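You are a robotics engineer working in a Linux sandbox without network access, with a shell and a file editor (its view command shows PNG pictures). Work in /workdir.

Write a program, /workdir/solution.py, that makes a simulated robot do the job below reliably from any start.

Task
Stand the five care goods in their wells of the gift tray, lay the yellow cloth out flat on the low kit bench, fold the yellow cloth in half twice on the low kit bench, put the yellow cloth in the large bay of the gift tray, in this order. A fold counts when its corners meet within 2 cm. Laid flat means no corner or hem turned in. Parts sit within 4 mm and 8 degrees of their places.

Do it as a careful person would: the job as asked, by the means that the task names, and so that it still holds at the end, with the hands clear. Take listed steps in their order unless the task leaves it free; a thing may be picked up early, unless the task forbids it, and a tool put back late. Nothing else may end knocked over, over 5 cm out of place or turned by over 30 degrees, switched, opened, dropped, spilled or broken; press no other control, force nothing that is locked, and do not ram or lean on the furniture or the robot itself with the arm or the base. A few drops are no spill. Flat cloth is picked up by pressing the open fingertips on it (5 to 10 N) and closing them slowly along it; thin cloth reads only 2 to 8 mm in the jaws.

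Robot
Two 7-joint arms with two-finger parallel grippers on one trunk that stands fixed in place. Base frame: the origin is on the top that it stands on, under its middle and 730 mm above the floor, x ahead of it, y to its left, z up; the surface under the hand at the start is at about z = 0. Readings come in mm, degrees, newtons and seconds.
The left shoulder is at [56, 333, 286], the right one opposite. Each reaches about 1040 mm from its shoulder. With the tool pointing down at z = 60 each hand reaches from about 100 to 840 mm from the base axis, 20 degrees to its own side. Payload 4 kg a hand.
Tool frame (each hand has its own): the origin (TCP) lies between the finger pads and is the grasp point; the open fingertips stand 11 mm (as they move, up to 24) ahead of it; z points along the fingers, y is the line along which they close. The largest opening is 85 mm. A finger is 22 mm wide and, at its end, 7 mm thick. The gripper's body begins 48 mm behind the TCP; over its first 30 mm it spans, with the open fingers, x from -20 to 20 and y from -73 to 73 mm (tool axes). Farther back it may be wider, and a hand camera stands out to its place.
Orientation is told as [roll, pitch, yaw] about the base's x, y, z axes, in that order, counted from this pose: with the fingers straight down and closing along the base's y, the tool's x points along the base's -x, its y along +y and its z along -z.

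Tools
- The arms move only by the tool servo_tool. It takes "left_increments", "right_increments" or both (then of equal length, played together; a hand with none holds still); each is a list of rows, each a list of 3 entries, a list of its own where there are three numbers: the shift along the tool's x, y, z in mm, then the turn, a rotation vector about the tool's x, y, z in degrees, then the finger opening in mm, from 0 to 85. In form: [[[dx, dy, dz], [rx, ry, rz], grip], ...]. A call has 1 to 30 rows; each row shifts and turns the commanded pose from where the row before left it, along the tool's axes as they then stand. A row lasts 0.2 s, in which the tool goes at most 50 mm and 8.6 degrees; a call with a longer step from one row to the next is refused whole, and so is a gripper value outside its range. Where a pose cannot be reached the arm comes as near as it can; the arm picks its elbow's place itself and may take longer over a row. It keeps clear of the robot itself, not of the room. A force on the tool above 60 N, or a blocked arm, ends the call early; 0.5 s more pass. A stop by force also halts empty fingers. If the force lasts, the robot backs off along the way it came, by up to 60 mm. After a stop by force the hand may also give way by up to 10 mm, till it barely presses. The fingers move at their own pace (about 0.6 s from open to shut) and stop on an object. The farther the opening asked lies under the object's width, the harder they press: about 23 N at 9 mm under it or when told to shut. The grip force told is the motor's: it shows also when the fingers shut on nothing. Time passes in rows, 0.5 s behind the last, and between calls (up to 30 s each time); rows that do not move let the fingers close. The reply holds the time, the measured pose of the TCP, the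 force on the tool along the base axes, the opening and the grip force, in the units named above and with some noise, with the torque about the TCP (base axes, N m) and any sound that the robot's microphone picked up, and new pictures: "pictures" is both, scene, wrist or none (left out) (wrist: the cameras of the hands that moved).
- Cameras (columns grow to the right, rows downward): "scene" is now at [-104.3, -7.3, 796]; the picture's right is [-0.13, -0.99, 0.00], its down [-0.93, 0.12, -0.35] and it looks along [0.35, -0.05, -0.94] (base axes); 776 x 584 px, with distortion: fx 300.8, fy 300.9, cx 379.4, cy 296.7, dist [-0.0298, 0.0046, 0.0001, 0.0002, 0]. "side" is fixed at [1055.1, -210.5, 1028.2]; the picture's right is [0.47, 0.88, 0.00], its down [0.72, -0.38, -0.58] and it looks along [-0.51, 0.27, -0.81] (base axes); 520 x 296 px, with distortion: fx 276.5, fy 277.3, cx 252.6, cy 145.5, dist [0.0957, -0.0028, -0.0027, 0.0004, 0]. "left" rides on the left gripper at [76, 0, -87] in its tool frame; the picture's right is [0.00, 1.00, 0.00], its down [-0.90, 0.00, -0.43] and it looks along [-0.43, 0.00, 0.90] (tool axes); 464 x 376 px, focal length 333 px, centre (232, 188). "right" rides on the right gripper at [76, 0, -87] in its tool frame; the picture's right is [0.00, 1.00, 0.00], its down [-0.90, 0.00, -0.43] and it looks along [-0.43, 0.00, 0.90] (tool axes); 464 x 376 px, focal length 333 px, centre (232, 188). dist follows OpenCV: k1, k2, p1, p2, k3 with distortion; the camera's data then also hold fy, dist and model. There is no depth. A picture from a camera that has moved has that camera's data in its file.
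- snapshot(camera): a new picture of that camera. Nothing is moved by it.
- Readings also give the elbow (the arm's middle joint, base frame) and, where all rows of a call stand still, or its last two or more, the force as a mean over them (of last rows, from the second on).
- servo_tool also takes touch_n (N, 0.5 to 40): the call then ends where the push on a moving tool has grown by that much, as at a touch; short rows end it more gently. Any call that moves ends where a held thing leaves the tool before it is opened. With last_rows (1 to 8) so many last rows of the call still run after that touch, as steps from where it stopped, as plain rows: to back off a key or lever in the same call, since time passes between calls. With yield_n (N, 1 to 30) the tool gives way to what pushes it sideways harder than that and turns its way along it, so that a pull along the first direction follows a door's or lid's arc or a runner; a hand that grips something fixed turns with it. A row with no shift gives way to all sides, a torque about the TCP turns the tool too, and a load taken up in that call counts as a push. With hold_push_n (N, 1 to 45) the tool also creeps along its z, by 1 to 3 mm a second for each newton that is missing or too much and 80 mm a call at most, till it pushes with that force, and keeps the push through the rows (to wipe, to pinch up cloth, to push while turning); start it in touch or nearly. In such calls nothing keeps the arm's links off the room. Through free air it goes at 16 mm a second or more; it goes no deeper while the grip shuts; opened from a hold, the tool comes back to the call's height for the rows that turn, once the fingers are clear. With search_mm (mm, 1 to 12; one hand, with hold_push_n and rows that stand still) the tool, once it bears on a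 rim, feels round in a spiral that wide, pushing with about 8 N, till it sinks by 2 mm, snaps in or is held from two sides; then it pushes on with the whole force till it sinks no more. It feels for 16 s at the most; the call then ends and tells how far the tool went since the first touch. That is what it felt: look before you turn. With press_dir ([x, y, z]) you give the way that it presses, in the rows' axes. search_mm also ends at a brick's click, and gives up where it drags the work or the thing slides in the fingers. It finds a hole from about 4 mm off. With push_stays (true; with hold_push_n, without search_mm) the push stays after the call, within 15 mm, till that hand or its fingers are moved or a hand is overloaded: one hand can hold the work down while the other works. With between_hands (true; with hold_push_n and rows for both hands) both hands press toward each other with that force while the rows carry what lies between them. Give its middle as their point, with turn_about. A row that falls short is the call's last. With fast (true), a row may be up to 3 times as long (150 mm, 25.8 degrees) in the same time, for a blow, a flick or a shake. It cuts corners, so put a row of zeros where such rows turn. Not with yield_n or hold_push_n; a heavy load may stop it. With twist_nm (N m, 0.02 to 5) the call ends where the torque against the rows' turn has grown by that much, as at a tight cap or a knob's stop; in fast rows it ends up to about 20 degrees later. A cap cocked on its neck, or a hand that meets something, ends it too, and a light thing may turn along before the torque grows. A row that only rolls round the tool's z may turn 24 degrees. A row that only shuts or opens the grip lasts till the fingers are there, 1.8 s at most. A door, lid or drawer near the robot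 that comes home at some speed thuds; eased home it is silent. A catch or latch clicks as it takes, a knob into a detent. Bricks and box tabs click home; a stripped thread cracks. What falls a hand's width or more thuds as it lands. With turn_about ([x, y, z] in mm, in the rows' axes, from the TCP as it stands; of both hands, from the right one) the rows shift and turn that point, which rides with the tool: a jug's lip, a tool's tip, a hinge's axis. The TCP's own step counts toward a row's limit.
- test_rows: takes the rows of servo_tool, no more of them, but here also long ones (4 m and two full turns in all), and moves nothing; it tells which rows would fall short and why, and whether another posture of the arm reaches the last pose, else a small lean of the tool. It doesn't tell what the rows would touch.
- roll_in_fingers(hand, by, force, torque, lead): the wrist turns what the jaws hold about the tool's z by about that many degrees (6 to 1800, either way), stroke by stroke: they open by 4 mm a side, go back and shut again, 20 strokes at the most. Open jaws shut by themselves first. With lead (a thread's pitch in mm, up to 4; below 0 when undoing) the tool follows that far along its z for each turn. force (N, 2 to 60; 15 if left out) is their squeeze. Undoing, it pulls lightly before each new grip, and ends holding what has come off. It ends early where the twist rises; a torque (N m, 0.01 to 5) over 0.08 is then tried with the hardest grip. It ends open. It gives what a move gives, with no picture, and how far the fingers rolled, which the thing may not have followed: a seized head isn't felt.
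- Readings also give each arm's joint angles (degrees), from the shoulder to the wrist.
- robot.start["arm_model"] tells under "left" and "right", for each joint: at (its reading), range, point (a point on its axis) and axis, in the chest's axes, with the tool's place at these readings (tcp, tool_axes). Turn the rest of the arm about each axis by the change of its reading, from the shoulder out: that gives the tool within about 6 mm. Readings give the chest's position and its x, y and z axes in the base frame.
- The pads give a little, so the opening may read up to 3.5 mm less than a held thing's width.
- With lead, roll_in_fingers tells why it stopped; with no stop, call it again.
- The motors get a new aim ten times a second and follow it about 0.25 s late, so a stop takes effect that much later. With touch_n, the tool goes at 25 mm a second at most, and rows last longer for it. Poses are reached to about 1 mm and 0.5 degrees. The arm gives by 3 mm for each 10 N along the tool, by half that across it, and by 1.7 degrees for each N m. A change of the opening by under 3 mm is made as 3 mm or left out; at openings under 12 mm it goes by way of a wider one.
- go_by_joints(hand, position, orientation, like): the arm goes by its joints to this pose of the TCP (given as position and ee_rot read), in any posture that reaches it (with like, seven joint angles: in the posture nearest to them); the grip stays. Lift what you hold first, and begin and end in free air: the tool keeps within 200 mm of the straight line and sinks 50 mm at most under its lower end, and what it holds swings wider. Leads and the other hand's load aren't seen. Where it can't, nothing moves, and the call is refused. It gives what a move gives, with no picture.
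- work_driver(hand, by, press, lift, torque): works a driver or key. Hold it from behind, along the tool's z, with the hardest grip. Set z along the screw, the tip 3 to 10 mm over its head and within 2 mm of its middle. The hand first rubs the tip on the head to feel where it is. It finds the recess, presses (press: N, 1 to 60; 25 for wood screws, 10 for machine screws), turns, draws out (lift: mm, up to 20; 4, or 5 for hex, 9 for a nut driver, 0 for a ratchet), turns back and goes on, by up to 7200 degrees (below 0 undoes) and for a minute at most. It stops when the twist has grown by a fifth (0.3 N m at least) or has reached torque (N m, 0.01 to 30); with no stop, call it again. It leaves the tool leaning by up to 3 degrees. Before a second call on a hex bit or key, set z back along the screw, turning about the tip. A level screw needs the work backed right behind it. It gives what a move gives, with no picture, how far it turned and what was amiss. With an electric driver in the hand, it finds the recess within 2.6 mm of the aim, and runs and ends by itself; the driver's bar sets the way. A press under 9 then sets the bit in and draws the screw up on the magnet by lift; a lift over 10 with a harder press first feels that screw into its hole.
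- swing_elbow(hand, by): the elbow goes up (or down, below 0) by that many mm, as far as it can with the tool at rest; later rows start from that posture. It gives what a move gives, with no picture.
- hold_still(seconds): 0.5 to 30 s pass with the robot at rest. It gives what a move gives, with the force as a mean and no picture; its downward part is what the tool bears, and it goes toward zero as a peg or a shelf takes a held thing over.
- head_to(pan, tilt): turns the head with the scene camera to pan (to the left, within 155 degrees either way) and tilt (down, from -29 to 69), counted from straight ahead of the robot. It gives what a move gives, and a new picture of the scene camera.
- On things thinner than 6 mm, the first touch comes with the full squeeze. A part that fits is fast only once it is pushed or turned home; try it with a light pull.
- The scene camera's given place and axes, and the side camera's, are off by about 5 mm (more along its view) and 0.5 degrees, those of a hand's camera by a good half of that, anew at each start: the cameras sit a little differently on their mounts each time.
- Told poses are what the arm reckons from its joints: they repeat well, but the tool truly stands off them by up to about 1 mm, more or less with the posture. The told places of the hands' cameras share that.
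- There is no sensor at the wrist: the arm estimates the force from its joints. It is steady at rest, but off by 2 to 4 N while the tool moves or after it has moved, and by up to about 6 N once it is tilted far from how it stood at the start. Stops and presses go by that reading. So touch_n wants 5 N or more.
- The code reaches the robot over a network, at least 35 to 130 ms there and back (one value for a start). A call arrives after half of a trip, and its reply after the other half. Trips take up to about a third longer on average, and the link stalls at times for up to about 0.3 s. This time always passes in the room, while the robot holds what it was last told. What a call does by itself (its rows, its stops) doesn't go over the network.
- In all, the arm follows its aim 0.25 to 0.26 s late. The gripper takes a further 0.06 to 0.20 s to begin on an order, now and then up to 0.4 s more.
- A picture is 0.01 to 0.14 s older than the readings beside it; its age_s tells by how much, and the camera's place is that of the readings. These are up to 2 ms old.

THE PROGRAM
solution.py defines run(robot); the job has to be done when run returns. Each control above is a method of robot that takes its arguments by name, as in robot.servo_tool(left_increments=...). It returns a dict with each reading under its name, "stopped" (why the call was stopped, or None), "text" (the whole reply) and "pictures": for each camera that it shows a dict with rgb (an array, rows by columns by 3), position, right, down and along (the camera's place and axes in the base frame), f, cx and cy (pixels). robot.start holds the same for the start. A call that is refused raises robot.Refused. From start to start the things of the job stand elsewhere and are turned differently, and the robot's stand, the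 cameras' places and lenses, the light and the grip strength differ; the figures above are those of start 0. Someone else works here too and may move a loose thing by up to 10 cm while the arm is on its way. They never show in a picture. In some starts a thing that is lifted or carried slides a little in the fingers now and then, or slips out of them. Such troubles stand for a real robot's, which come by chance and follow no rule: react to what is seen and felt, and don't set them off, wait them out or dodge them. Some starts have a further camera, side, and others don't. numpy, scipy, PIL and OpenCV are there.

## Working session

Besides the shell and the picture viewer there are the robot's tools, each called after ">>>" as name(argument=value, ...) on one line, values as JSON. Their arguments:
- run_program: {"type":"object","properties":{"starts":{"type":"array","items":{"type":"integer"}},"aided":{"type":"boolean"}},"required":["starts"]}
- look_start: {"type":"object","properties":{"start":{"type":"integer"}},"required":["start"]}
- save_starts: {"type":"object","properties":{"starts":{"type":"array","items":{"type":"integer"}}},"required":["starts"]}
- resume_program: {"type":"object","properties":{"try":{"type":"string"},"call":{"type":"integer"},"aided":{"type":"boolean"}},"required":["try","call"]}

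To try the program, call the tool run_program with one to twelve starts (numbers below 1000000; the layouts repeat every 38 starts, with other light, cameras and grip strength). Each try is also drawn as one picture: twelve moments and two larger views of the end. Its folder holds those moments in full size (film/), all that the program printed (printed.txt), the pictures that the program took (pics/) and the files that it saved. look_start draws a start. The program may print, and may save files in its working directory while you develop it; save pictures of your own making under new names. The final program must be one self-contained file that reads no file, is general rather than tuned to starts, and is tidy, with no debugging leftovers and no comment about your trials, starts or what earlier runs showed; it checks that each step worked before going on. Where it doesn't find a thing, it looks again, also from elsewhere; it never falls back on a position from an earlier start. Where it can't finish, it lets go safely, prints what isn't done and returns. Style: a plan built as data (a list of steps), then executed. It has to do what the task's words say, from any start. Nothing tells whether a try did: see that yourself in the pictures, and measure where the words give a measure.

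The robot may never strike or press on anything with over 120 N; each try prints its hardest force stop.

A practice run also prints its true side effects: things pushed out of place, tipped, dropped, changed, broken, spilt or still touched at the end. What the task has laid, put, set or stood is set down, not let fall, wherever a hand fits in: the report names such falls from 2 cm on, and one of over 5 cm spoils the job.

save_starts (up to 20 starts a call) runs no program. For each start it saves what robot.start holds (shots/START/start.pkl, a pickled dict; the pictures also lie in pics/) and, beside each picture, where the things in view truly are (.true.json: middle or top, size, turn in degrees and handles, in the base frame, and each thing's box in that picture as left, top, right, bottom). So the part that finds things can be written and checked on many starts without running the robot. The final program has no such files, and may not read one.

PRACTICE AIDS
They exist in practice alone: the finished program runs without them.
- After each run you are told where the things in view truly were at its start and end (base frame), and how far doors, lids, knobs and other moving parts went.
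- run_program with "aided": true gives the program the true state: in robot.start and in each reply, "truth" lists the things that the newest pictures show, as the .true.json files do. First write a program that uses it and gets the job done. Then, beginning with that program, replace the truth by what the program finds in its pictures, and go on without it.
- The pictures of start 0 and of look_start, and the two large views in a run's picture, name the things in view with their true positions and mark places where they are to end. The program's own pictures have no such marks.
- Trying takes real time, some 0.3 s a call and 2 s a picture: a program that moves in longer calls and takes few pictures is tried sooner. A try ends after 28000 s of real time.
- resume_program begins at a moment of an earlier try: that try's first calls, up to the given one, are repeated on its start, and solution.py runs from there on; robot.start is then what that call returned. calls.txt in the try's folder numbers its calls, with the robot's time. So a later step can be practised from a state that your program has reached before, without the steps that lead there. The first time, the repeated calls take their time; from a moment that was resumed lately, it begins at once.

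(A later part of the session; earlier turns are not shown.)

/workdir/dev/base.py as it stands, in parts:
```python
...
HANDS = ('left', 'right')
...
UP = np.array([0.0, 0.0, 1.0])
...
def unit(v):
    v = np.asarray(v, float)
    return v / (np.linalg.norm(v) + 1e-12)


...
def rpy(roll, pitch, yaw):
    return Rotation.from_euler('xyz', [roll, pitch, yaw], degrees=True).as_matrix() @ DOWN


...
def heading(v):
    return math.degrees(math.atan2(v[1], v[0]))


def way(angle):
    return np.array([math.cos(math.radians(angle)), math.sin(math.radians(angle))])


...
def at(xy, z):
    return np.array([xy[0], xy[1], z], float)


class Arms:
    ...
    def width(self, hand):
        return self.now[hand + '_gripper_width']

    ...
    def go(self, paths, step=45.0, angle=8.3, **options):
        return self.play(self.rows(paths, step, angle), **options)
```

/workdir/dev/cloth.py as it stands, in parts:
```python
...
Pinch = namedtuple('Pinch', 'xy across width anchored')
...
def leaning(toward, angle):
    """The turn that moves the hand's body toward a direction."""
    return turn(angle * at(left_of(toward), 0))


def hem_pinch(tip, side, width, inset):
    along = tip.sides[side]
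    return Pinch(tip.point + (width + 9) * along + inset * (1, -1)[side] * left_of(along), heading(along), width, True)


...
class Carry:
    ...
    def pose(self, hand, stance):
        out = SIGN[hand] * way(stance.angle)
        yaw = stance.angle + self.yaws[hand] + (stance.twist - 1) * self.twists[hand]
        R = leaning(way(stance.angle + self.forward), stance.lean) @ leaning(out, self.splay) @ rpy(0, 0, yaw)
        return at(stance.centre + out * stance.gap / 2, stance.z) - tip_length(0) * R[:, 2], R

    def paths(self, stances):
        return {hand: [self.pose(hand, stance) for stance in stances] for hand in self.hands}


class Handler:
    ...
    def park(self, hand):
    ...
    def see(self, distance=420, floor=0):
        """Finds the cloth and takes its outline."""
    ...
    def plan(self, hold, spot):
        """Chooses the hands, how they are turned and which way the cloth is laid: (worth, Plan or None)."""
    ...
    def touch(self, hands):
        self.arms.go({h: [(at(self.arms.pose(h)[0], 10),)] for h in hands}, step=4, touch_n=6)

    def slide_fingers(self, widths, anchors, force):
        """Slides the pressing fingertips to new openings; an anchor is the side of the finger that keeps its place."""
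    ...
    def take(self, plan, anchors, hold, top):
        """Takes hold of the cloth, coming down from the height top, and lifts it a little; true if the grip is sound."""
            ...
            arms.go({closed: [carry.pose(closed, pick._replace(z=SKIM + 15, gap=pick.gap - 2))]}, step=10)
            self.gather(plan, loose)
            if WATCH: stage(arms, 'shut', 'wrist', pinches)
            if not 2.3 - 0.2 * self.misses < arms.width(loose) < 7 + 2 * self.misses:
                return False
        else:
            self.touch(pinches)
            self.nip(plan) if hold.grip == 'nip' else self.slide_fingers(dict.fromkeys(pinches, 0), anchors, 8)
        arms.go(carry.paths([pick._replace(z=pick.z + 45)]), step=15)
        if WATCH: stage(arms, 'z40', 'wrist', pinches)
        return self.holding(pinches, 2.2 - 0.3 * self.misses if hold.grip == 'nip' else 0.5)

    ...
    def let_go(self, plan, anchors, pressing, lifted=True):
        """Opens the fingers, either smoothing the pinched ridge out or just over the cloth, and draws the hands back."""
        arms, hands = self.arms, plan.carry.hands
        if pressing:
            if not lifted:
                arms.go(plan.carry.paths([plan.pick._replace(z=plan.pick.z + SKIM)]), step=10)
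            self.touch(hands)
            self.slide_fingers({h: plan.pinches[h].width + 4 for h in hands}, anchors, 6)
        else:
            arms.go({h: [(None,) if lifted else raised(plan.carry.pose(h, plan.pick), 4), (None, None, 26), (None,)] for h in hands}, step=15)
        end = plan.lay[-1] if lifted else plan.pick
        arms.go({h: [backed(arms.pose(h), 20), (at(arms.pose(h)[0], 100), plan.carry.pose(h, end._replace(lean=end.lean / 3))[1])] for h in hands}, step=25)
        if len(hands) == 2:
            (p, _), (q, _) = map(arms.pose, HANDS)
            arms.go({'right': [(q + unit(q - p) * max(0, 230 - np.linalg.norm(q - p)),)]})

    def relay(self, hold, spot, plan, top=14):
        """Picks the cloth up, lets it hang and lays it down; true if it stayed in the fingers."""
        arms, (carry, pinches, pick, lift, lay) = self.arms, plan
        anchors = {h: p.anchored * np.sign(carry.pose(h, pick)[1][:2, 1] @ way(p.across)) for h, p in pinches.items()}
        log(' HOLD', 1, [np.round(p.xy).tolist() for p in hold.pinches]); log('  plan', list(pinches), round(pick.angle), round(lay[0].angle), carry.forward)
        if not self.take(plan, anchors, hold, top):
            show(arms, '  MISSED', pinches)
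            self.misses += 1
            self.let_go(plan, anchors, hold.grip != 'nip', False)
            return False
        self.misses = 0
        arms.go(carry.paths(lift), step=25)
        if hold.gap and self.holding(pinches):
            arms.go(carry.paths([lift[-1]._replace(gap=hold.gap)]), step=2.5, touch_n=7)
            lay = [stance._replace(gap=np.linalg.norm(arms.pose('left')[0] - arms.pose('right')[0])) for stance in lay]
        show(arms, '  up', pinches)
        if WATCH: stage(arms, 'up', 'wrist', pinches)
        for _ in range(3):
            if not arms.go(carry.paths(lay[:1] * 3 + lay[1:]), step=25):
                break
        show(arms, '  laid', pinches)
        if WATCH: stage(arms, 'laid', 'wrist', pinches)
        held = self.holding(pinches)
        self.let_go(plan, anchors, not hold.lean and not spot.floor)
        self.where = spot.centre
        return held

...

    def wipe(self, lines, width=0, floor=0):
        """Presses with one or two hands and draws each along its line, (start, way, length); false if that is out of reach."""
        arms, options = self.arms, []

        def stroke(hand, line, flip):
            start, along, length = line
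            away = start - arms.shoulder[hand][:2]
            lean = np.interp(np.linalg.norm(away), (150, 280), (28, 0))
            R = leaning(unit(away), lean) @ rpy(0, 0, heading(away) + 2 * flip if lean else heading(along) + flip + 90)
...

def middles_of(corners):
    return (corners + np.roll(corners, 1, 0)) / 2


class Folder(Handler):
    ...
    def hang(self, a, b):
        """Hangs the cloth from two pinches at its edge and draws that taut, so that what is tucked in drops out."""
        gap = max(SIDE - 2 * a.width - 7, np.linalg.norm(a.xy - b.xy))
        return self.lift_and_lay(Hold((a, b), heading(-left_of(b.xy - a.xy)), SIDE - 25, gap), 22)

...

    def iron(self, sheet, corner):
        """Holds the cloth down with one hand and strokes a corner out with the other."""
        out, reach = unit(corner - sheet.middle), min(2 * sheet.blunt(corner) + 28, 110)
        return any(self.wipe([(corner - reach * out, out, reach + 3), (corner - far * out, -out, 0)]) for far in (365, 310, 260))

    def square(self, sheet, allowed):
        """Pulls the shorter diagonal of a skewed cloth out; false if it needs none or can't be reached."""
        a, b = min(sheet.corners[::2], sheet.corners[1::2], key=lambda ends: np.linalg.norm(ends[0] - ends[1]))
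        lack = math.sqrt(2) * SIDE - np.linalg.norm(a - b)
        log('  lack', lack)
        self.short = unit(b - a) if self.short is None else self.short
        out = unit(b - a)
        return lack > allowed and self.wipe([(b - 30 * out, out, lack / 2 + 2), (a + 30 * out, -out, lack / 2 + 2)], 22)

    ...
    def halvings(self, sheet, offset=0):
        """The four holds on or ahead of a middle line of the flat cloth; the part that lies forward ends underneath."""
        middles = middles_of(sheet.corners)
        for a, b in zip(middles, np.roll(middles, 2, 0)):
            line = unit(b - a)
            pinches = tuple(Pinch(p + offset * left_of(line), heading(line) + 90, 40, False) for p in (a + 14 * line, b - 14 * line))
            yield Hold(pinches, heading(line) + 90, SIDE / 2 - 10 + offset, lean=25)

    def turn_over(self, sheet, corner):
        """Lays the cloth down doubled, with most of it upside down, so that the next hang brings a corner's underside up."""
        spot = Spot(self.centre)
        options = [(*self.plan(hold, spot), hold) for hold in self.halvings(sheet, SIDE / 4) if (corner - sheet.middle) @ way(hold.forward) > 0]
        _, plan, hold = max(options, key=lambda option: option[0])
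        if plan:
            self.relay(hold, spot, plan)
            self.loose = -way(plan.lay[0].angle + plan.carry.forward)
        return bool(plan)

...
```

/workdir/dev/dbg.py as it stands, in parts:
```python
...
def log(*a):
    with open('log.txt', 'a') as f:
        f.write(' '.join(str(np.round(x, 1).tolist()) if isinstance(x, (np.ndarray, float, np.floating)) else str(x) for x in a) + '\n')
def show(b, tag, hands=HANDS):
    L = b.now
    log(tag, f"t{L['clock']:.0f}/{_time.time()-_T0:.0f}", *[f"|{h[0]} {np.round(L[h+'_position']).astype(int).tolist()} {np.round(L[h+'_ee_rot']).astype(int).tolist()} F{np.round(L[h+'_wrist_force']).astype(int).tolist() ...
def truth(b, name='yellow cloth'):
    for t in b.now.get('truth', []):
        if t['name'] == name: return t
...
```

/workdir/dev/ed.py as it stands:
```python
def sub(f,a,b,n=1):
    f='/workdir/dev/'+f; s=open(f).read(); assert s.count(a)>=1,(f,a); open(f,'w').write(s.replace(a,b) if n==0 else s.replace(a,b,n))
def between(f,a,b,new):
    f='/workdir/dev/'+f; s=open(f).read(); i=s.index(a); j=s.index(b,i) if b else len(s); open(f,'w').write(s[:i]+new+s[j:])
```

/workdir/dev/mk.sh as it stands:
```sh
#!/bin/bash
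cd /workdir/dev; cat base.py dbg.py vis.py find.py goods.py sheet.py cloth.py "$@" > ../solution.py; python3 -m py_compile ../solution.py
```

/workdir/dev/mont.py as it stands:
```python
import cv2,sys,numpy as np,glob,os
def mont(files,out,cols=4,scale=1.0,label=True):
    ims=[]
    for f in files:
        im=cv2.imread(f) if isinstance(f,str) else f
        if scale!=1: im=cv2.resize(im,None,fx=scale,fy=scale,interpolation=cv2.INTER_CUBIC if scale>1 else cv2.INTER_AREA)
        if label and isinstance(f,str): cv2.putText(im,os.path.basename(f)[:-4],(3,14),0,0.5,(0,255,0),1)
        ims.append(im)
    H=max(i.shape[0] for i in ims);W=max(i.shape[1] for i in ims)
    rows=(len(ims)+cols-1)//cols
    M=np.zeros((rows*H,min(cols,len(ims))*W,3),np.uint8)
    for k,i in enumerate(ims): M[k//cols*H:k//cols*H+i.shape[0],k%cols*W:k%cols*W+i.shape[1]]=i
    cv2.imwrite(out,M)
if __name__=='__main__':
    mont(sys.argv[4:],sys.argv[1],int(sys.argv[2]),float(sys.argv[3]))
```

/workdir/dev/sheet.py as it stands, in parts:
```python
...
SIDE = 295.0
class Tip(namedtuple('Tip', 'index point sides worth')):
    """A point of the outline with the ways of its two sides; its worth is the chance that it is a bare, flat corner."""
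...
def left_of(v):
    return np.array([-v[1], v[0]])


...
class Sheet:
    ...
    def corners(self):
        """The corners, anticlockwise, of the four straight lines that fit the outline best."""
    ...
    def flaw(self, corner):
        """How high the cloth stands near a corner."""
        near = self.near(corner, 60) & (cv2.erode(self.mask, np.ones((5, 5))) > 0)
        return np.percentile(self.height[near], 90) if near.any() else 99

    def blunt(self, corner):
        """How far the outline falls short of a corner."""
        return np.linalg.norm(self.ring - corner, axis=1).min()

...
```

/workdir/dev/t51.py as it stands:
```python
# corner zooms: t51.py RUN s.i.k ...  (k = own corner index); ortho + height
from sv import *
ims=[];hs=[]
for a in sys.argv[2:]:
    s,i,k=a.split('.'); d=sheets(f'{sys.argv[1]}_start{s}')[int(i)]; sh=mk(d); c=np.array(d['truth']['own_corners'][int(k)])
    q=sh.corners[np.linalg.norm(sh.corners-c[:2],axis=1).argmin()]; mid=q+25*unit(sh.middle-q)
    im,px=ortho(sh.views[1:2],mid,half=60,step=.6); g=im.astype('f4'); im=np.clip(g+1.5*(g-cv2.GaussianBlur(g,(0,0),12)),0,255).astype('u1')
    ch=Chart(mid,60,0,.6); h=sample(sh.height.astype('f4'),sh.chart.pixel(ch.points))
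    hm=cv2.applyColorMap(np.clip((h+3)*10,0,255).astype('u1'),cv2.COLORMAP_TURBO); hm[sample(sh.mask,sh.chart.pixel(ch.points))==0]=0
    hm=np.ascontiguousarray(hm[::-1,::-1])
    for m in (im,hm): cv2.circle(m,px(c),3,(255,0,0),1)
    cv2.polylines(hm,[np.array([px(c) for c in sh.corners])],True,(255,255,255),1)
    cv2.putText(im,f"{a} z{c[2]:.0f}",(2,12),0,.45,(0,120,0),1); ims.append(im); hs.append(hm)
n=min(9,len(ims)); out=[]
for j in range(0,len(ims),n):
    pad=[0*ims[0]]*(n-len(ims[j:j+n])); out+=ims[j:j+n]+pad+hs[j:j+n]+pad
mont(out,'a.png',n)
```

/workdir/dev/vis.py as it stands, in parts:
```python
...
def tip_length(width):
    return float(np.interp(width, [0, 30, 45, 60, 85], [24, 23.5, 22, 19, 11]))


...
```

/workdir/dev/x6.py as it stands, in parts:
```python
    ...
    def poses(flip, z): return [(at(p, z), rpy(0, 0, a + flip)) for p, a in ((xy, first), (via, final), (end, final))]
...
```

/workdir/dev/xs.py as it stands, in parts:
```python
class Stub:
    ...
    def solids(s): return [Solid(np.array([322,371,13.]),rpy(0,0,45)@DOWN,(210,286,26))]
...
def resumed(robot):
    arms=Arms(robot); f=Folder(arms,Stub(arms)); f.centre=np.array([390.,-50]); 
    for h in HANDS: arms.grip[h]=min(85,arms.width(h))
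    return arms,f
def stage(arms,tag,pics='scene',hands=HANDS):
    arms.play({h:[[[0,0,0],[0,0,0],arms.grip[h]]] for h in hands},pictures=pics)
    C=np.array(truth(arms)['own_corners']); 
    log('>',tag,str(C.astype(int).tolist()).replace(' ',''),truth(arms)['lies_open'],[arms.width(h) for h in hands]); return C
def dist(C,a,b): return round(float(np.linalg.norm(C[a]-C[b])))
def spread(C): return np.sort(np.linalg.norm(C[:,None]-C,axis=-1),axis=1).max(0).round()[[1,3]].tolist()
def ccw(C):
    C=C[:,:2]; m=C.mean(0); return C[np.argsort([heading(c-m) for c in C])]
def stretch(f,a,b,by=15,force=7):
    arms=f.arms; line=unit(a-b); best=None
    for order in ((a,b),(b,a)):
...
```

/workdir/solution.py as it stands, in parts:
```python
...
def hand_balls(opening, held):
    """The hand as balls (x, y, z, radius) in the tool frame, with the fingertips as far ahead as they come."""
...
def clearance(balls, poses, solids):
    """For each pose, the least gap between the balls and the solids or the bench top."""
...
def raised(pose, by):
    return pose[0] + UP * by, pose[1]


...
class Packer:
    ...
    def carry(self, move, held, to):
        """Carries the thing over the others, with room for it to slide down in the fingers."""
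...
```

View /workdir/dev/a.png

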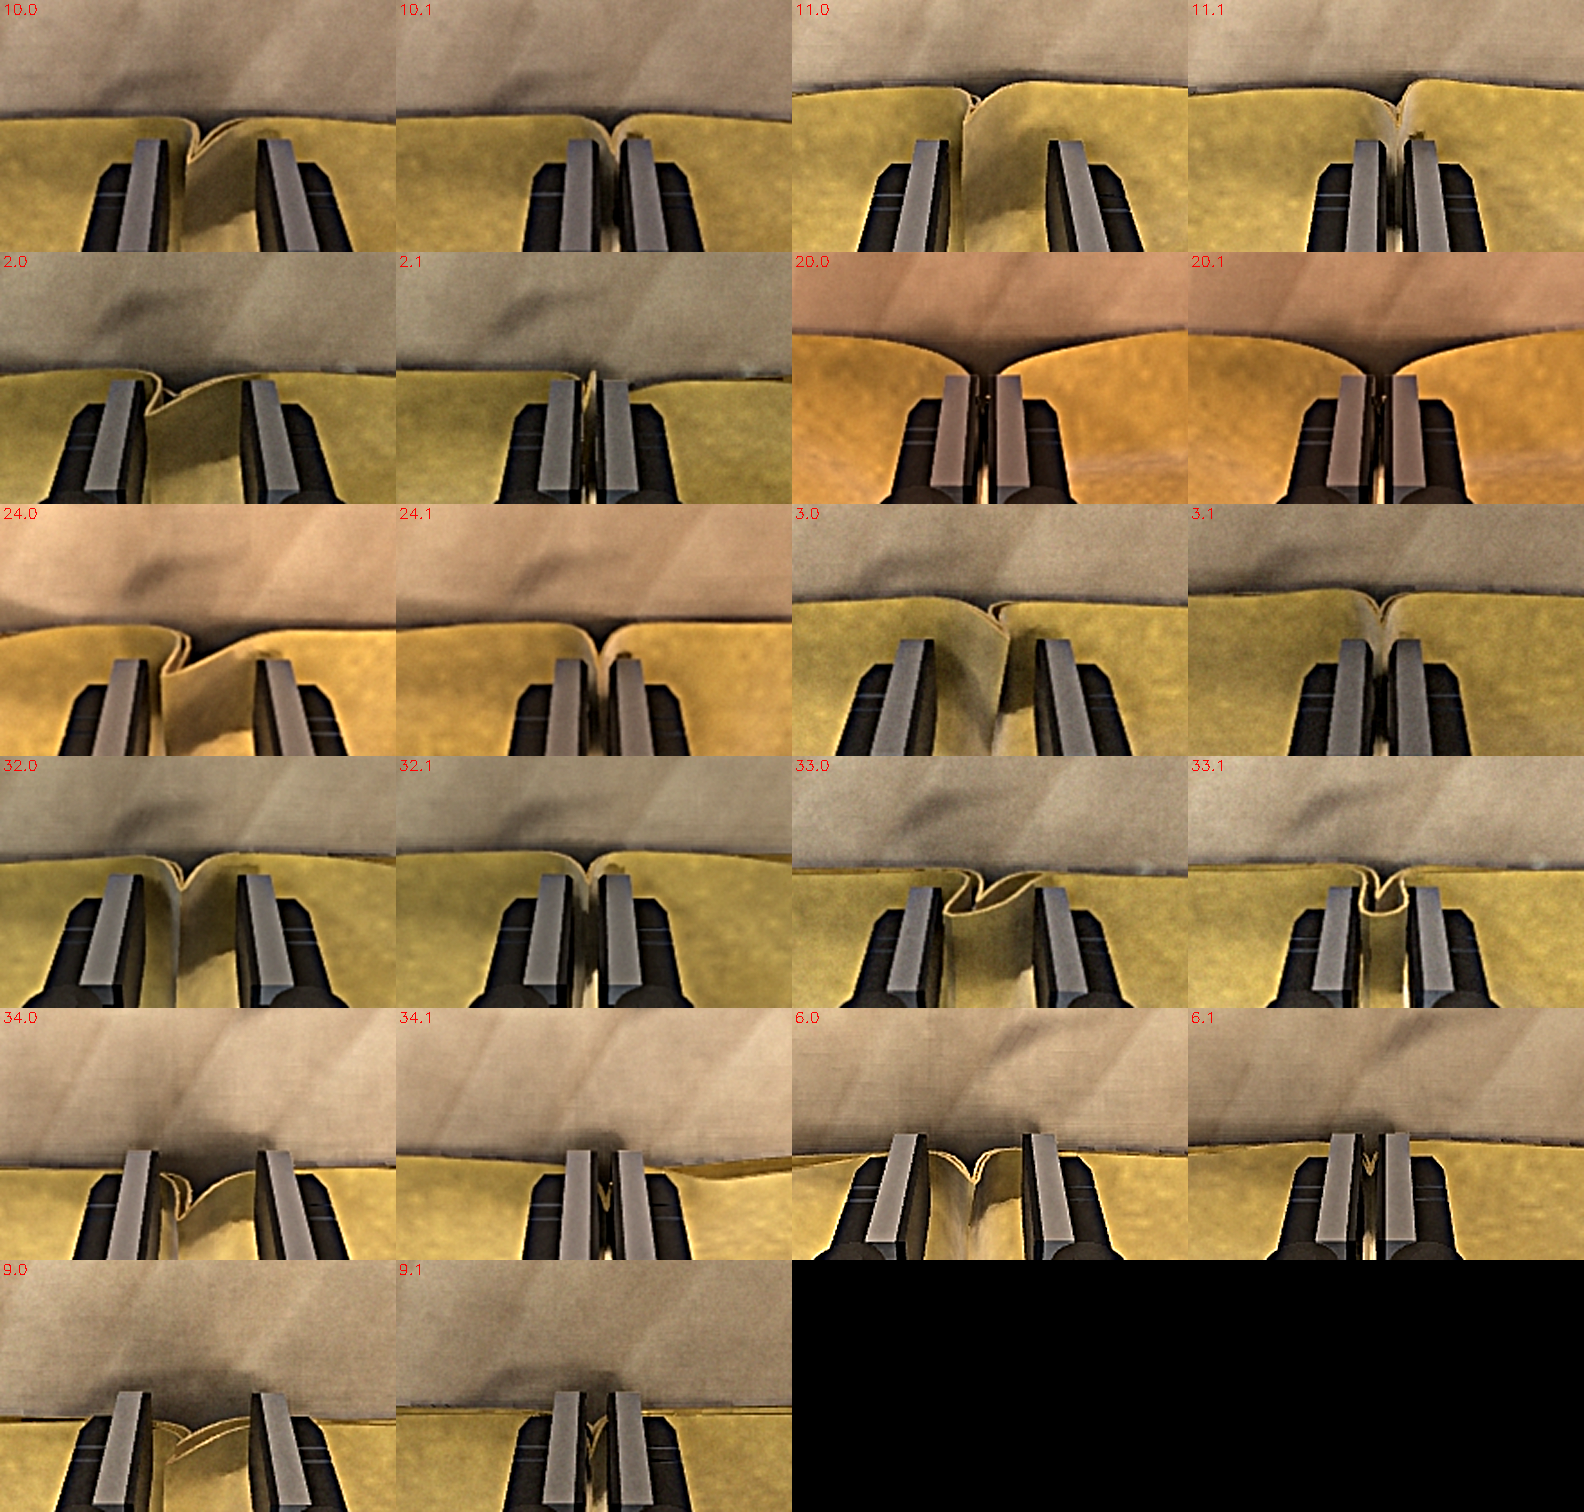

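```bash
cd /workdir/dev; python - <<'E'
from ed import *
between('cloth.py','    def wipe(self','def middles_of','''    def strokes(self, lines, width, floor=0):
        """For lines (start, way, length), the hands to draw along them and their poses at both ends; None if out of reach."""
        arms, options = self.arms, []

        def stroke(hand, line, flip):
            start, along, length = line
            away = start - arms.shoulder[hand][:2]
            lean = np.interp(np.linalg.norm(away), (150, 280), (28, 0))
            R = leaning(unit(away), lean) @ rpy(0, 0, heading(away) + 2 * flip if lean else heading(along) + flip + 90)
            return [(at(start + far * along, floor + 14 + 0.1 * lean) - tip_length(width) * R[:, 2], R) for far in (0, length)]
        for hands, *flips in itertools.product(itertools.permutations(HANDS, len(lines)), *[range(0, 360, 90)] * len(lines)):
            strokes = dict(zip(hands, map(stroke, hands, lines, flips)))
            room = min(clearance(hand_balls(width, width), [raised(pose, -9) for pose in poses], self.bench.solids()).min() for poses in strokes.values())
            apart = arms.apart(*(strokes[h][0] for h in HANDS)) / 2 if len(hands) == 2 else 99
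            ease = min(*(arms.ease(h, *pose) for h in hands for pose in strokes[h]), apart, 10 * room)
            options.append((min(ease, 10 - 3 * bool(flips[0] % 180)) + ease / 100, strokes))
        ease, strokes = max(options, key=lambda option: option[0])
        log(' HOLD', 1, np.round([l[0] for l in lines]).tolist()); log('  plan wipe', ease)
        return strokes if ease > 1 else None

    def wipe(self, lines, width=0, floor=0, held=False):
        """Presses and draws the hands along their lines; if held, the second holds the cloth fast and the first only grazes it."""
        arms, strokes = self.arms, self.strokes(lines, width, floor)
        if not strokes:
            return False
        for hand in sorted(HANDS, key=strokes.__contains__):
            if hand not in strokes:
                self.park(hand)
                continue
            here, (p, R) = arms.pose(hand)[0], strokes[hand][0]
            arms.go({hand: [(at(here, max(here[2], 135)),), (at(p, 135), R, width), (p + 12 * UP,)]})
        arms.go({h: poses[:1] for h, poses in strokes.items()}, step=12)
        shifts = {h: poses[1][0] - poses[0][0] for h, poses in strokes.items()}
        if held:
            hand, holder = strokes
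            self.press([holder], 18)
            self.press([hand], 6)
            arms.go({hand: [raised(arms.pose(hand), GRAZE), (None,), (None,)]})
            show(arms, '  graze', strokes)
            arms.go({hand: [(arms.pose(hand)[0] + shifts[hand] * (1 - 14 / np.linalg.norm(shifts[hand])),)]}, step=4)
            show(arms, '  grazed', strokes)
            arms.go({hand: [(None,)] * 4}, hold_push_n=7)
        else:
            self.touch(strokes)
            arms.go({h: [(None,), (None,), (arms.pose(h)[0] + shifts[h],)] for h in strokes}, step=3, hold_push_n=7)
        show(arms, '  wiped', strokes)
        arms.go({h: [raised(arms.pose(h), 20), raised(arms.pose(h), 110)] for h in strokes}, step=25)
        return True

    def press(self, hands, force):
        self.touch(hands)
        self.arms.go({h: [(None,)] * 5 for h in hands}, hold_push_n=force)


''')
between('cloth.py','    def iron(self','    def square(','''    def iron(self, sheet, corner):
        """Holds the cloth down with one hand and strokes a corner out with the other."""
        out, reach = unit(corner - sheet.middle), min(2 * sheet.blunt(corner) + 25, 110)
        return any(self.wipe([(corner - reach * out, out, reach + 4), (corner - (reach + far) * out, -out, 0)], held=True) for far in (170, 220, 270))

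''')
sub('cloth.py','SIDE / 2 - 10 + offset, lean=25)','SIDE / 2 - 10 + abs(offset), lean=25)')
sub('cloth.py','self.halvings(sheet, SIDE / 4) if','self.halvings(sheet, -SIDE / 4) if')
E
cat > x9.py <<E
GRAZE=2.6; WATCH=False
def run(robot):
    arms,f=resumed(robot); f.where=np.array([386,-38.]); f.bench.mount[:]=[-0.3064, -2.822, -5.9116, -0.3995, 0.3254, 0.1548]
    def look():
        sh=f.see(); log('blunt',[round(sh.blunt(c)) for c in sh.corners],[round(sh.flaw(c)) for c in sh.corners]); return sh
    sh=look(); f.turn_over(sh,max(sh.corners,key=sh.blunt))
    for _ in range(2):
        sh=look(); c=max(sh.corners,key=sh.blunt); k=np.linalg.norm(sh.corners-c,axis=1).argmin()
        sh.middle=c+100*(unit(sh.corners[k-1]-c)+unit(sh.corners[(k+1)%4]-c))
        f.iron(sh,c)
    look()
E
./mk.sh xs.py x9.py
```

```text
(no output)
```

>>> resume_program(try="031_start1", call=77, aided=true)

```text
start 1: the program ran to its end; ended at 373 s after 51 calls; force stops 0; side effects: none; picture: runs/035_start1/film.png
truly, at the start (base frame, mm): tin of table wax middle [405.0, 518.0, 22.0], turned 150.0 degrees; small oil bottle middle [474.0, 485.0, 51.0], turned -55.0 degrees; turned wax dauber middle [431.0, 633.0, 36.0], turned 42.0 degrees; blue filler stick middle [470.0, 543.0, 33.0], turned -91.0 degrees; red rubbing block middle [508.0, 645.0, 24.0], turned 53.0 degrees; yellow cloth middle [692.0, 358.0, 19.0], its own corners [[736.0, 421.0, 1.0], [627.0, 388.0, 1.0], [632.0, 293.0, 18.0], [782.0, 366.0, 2.0]], 26% lying open; low kit bench top [304.0, 92.0, 0.0], turned -135.0 degrees; large bay of the gift tray top [297.0, 396.0, 6.0], turned -135.0 degrees; care goods board middle [449.0, 588.0, 10.0], turned -139.0 degrees;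 gift tray middle [322.0, 371.0, 13.0], turned -135.0 degrees
truly, at the end (base frame, mm): tin of table wax middle [405.0, 518.0, 22.0], turned 150.0 degrees; small oil bottle middle [474.0, 485.0, 51.0], turned -55.0 degrees; turned wax dauber middle [431.0, 633.0, 36.0], turned 42.0 degrees; blue filler stick middle [470.0, 543.0, 33.0], turned -91.0 degrees; red rubbing block middle [508.0, 645.0, 24.0], turned 53.0 degrees; yellow cloth middle [400.0, -33.0, 1.0], its own corners [[416.0, -224.0, 1.0], [211.0, -20.0, 15.0], [310.0, 82.0, 3.0], [516.0, -116.0, 5.0]], 75% lying open; low kit bench top [304.0, 92.0, 0.0], turned -135.0 degrees; large bay of the gift tray top [297.0, 396.0, 6.0], turned -135.0 degrees; rough oak board middle [42.0, -651.0, 61.0], turned 45.0 degrees
```

```bash
cd /workdir/dev; grep -vE "  plan [0-9]|SEE|tip|pair" ../runs/035_start1/log.txt | cut -c1-190; python t51.py 035 1.0.1 1.1.1 1.2.1 1.3.1
```

```text
SHEET 95 [386.0, -38.1] ([[588, 17, 1], [339, 124, 1], [188, -94, 3], [440, -233, 3]], 0.98)
blunt [4, 2, 3, 19] [1, 6, 6, 4]
 HOLD 1 [[235.0, -39.0], [466.0, -165.0]]
  plan ['left', 'right'] 152 135 -90.0
  up t264/70 |l [295, 45, 270] [0, 0, 135] F[-1, -1, -2] w2.1 g32 |r [485, -144, 270] [0, 0, 135] F[-1, 1, 0] w2.1 g32 
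  laid t273/115 |l [379, 125, 33] [25, 0, 135] F[1, 0, -1] w2.1 g33 |r [567, -64, 34] [25, 0, 135] F[0, 1, 1] w2.1 g32 
SHEET 72 [398.9, -45.6] ([[426, -227, 1], [247, -20, 17], [320, 88, 3], [525, -117, 4]], 0.77)
blunt [19, 4, 2, 3] [4, 5, 6, 2]
 HOLD 1 [[284.0, -20.0], [454.0, -19.0]]
  plan wipe 10.2
  graze t312/199 |l [284, -20, 25] [0, 0, 90] F[-1, 1, 0] w0.0 g26 |r [455, -18, 26] [0, 0, -179] F[0, 0, 2] w0.0 g27 
  grazed t315/216 |l [231, -20, 26] [0, 0, 90] F[3, 1, 0] w0.0 g27 |r [455, -18, 26] [0, 0, -179] F[0, 0, 2] w0.0 g26 
  wiped t316/223 |l [231, -20, 25] [0, 0, 90] F[2, 1, 6] w0.0 g26 |r [455, -18, 26] [0, 0, -179] F[0, 0, 2] w0.0 g27 
SHEET 72 [392.1, -45.1] ([[420, -224, 1], [225, -21, 19], [313, 83, 3], [519, -116, 5]], 0.74)
blunt [13, 2, 1, 1] [3, 5, 6, 2]
 HOLD 1 [[262.0, -19.0], [432.0, -19.0]]
  plan wipe 10.2
  graze t352/301 |l [262, -20, 25] [0, 0, 90] F[1, 0, 1] w0.0 g26 |r [431, -17, 26] [0, 0, -180] F[-1, 1, 2] w0.0 g26 
  grazed t355/316 |l [221, -19, 26] [0, 0, 90] F[1, 0, 1] w0.0 g27 |r [431, -17, 26] [0, 0, -180] F[-1, 1, 2] w0.0 g26 
  wiped t356/322 |l [221, -19, 25] [0, 0, 90] F[0, 1, 8] w0.0 g26 |r [431, -17, 26] [0, 0, -180] F[-1, 1, 2] w0.0 g26 
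SHEET 72 [389.0, -45.1] ([[416, -224, 1], [211, -20, 15], [310, 82, 3], [516, -116, 5]], 0.75)
blunt [2, 2, 1, 2] [4, 5, 6, 2]
```

View /workdir/dev/a.png

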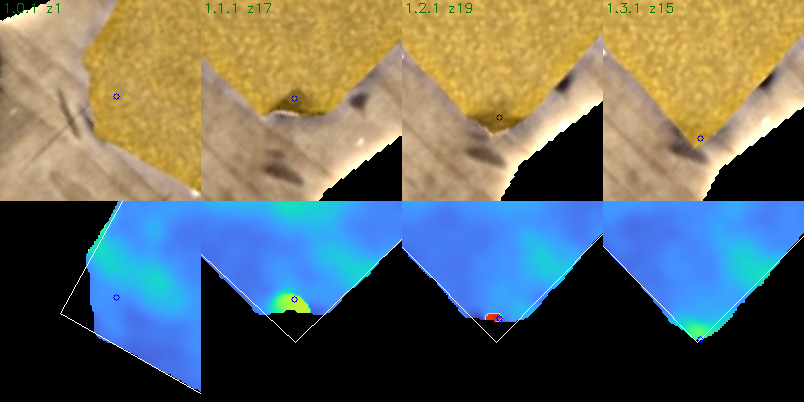

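```bash
cd /workdir/dev
python - <<'E'
from ed import *
sub('cloth.py','''            self.press([holder], 18)
            self.press([hand], 6)''','''            self.press(holder, 18, push_stays=True)
            self.press(hand, 6)''')
sub('cloth.py','''    def press(self, hands, force):
        self.touch(hands)
        self.arms.go({h: [(None,)] * 5 for h in hands}, hold_push_n=force)''','''    def press(self, hand, force, **options):
        self.touch([hand])
        self.arms.go({hand: [(None,)] * 5}, hold_push_n=force, **options)''')
sub('cloth.py','-SIDE / 4) if (corner - sheet.middle) @ way(hold.forward) > 0]','-SIDE / 4) if (corner - sheet.middle) @ way(hold.forward) < 0]')
sub('cloth.py','''    return Pinch(tip.point + (width + 9) * along''','''    return Pinch(tip.point + (width + EDGE) * along''')
sub('cloth.py','gap = max(SIDE - 2 * a.width - 7,','gap = max(SIDE - 2 * (a.width + EDGE) + 11,')
sub('cloth.py','''            self.slide_fingers({h: plan.pinches[h].width + 4 for h in hands}, anchors, 6)
''','''            if WATCH: stage(arms, 'touched', 'wrist', hands)
            self.slide_fingers({h: plan.pinches[h].width + 4 for h in hands}, anchors, 6)
            if WATCH: stage(arms, 'opened', 'wrist', hands)
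''')
sub('cloth.py','''        arms.go(carry.paths([pick._replace(z=pick.z + 45)]), step=15)''','''        if WATCH and hold.gap: stage(arms, 'shut', 'wrist', pinches)
        arms.go(carry.paths([pick._replace(z=pick.z + 45)]), step=15)''')
sub('xs.py',"""[arms.width(h) for h in hands]); return C""","""[arms.width(h) for h in hands])
    if len(hands)==2 and EARLOG:
        p=np.array([arms.pose(h)[0]+tip_length(arms.width(h))*arms.pose(h)[1][:,2] for h in HANDS]); k=np.linalg.norm(C[1::2,None]-p,axis=-1); e,j=np.unravel_index(k.argmin(),k.shape)
        out=unit(p[j,:2]-p[1-j,:2]); fw=left_of(out); fw*=np.sign(fw@(p[j,:2]-C[:,:2].mean(0))) if not hasattr(arms,'fw') else np.sign(fw@arms.fw); d=C[1+2*e]-p[j]
        log('  EAR',tag,1+2*e,HANDS[j][0],round(d[:2]@out),round(d[:2]@fw),round(d[2]))
    return C
EARLOG=False""")
sub('cloth.py','''        if WATCH: stage(arms, 'up', 'wrist', pinches)
''','''        arms.fw = way(lay[0].angle + carry.forward)  #DBG
        if WATCH: stage(arms, 'up', 'wrist', pinches)
''')
sub('cloth.py','''        if not self.take(plan, anchors, hold, top):''','''        arms.fw = way(pick.angle + carry.forward)  #DBG
        if not self.take(plan, anchors, hold, top):''')
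E
cat > x9.py <<E
GRAZE=2.6; WATCH=True; EARLOG=True; EDGE=9
def run(robot):
    global EDGE
    arms,f=resumed(robot); f.where=np.array([386,-38.]); f.bench.mount[:]=[-0.3064, -2.822, -5.9116, -0.3995, 0.3254, 0.1548]
    def look():
        sh=f.see(); log('blunt',[round(sh.blunt(c)) for c in sh.corners],[round(sh.flaw(c)) for c in sh.corners]); return sh
    for EDGE in (9,28):
        sh=look(); C=sh.corners; T=np.array(truth(arms)['own_corners'])[:,:2]; k=np.linalg.norm(C-T[3],axis=1).argmin()
        for a,b in ((C[k],C[(k+1)%4]),(C[k-1],C[k])):
            along=unit(b-a)
            if f.hang(hem_pinch(Tip(0,a,[along,None],1),0,44,13),hem_pinch(Tip(0,b,[None,-along],1),1,44,13)): break
    look()
E
./mk.sh xs.py x9.py
```

```text
(no output)
```

>>> resume_program(try="031_start1", call=77, aided=true)

```text
start 1: the program ran to its end; ended at 355 s after 55 calls; force stops 0; side effects: none; picture: runs/036_start1/film.png
truly, at the start (base frame, mm): tin of table wax middle [405.0, 518.0, 22.0], turned 150.0 degrees; small oil bottle middle [474.0, 485.0, 51.0], turned -55.0 degrees; turned wax dauber middle [431.0, 633.0, 36.0], turned 42.0 degrees; blue filler stick middle [470.0, 543.0, 33.0], turned -91.0 degrees; red rubbing block middle [508.0, 645.0, 24.0], turned 53.0 degrees; yellow cloth middle [692.0, 358.0, 19.0], its own corners [[736.0, 421.0, 1.0], [627.0, 388.0, 1.0], [632.0, 293.0, 18.0], [782.0, 366.0, 2.0]], 26% lying open; low kit bench top [304.0, 92.0, 0.0], turned -135.0 degrees; large bay of the gift tray top [297.0, 396.0, 6.0], turned -135.0 degrees; care goods board middle [449.0, 588.0, 10.0], turned -139.0 degrees; gift tray middle [322.0, 371.0, 13.0], turned -135.0 degrees
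truly, at the end (base frame, mm): tin of table wax middle [405.0, 518.0, 22.0], turned 150.0 degrees; small oil bottle middle [474.0, 485.0, 51.0], turned -55.0 degrees; turned wax dauber middle [431.0, 633.0, 36.0], turned 42.0 degrees; blue filler stick middle [470.0, 543.0, 33.0], turned -91.0 degrees; red rubbing block middle [508.0, 645.0, 24.0], turned 53.0 degrees; yellow cloth middle [373.0, -92.0, 5.0], its own corners [[530.0, -158.0, 1.0], [411.0, 72.0, 1.0], [174.0, -63.0, 5.0], [351.0, -287.0, 6.0]], 86% lying open; low kit bench top [304.0, 92.0, 0.0], turned -135.0 degrees; large bay of the gift tray top [297.0, 396.0, 6.0], turned -135.0 degrees; rough oak board middle [42.0, -651.0, 61.0], turned 45.0 degrees
```

```bash
cd /workdir/dev; grep -E "EAR|SHEET|blunt" ../runs/036_start1/log.txt | cut -c1-190; cat > t53.py <<'E'
import sys,glob,cv2,numpy as np,os
from mont import mont
D=f'/workdir/runs/{sys.argv[1]}/pics/'; P=sorted(glob.glob(D+'*_right.png')); ims=[]
L=sorted(glob.glob(D+'*_left.png'))
def near(p):
    n=int(os.path.basename(p)[:3]); return min(L,key=lambda q:abs(int(os.path.basename(q)[:3])-n))
P=[p for p in P if abs(int(os.path.basename(near(p))[:3])-int(os.path.basename(p)[:3]))<=1]
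def one(p):
    im=cv2.imread(p)[130:300,122:342]; im=cv2.resize(im,None,fx=1.4,fy=1.4,interpolation=cv2.INTER_CUBIC); g=im.astype('f4'); im=np.clip(g+1*(g-cv2.GaussianBlur(g,(0,0),8)),0,255).astype('u1'); cv2.putText(im,os.path.basename(p)[:5],(2,14),0,.5,(0,0,255),1); return im
for j in range(0,len(P),6):
    for Q in (P[j:j+6],[near(p) for p in P[j:j+6]]):
        r=[one(p) for p in Q]; ims+=r+[0*r[0]]*(6-len(r))
mont(ims,'a.png',6)
E
python t53.py 036_start1
```

```text
SHEET 95 [386.4, -38.3] ([[588, 17, 1], [339, 124, 1], [188, -94, 3], [440, -233, 3]], 0.98)
blunt [4, 2, 3, 19] [2, 6, 6, 4]
  EAR shut 3 r 15 12 0
  EAR z40 3 r 6 12 -15
  EAR up 3 r 5 12 -15
  EAR laid 3 r 14 11 -6
  EAR touched 3 r 15 11 -1
  EAR opened 3 r 27 11 -1
SHEET 90 [400.0, -50.4] ([[597, -3, 1], [350, 104, 1], [209, -120, 4], [444, -253, 4]], 0.93)
blunt [8, 0, 5, 21] [1, 8, 3, 5]
  EAR shut 3 r 25 35 6
  EAR z40 3 r 29 28 -7
  EAR up 3 r 30 25 -9
  EAR laid 3 r 32 9 -2
  EAR touched 3 r 31 10 3
  EAR opened 3 r 40 10 16
SHEET 83 [364.6, -85.4] ([[530, -158, 1], [411, 72, 1], [174, -63, 5], [351, -287, 6]], 0.86)
blunt [5, 3, 14, 22] [4, 16, 24, 6]
```

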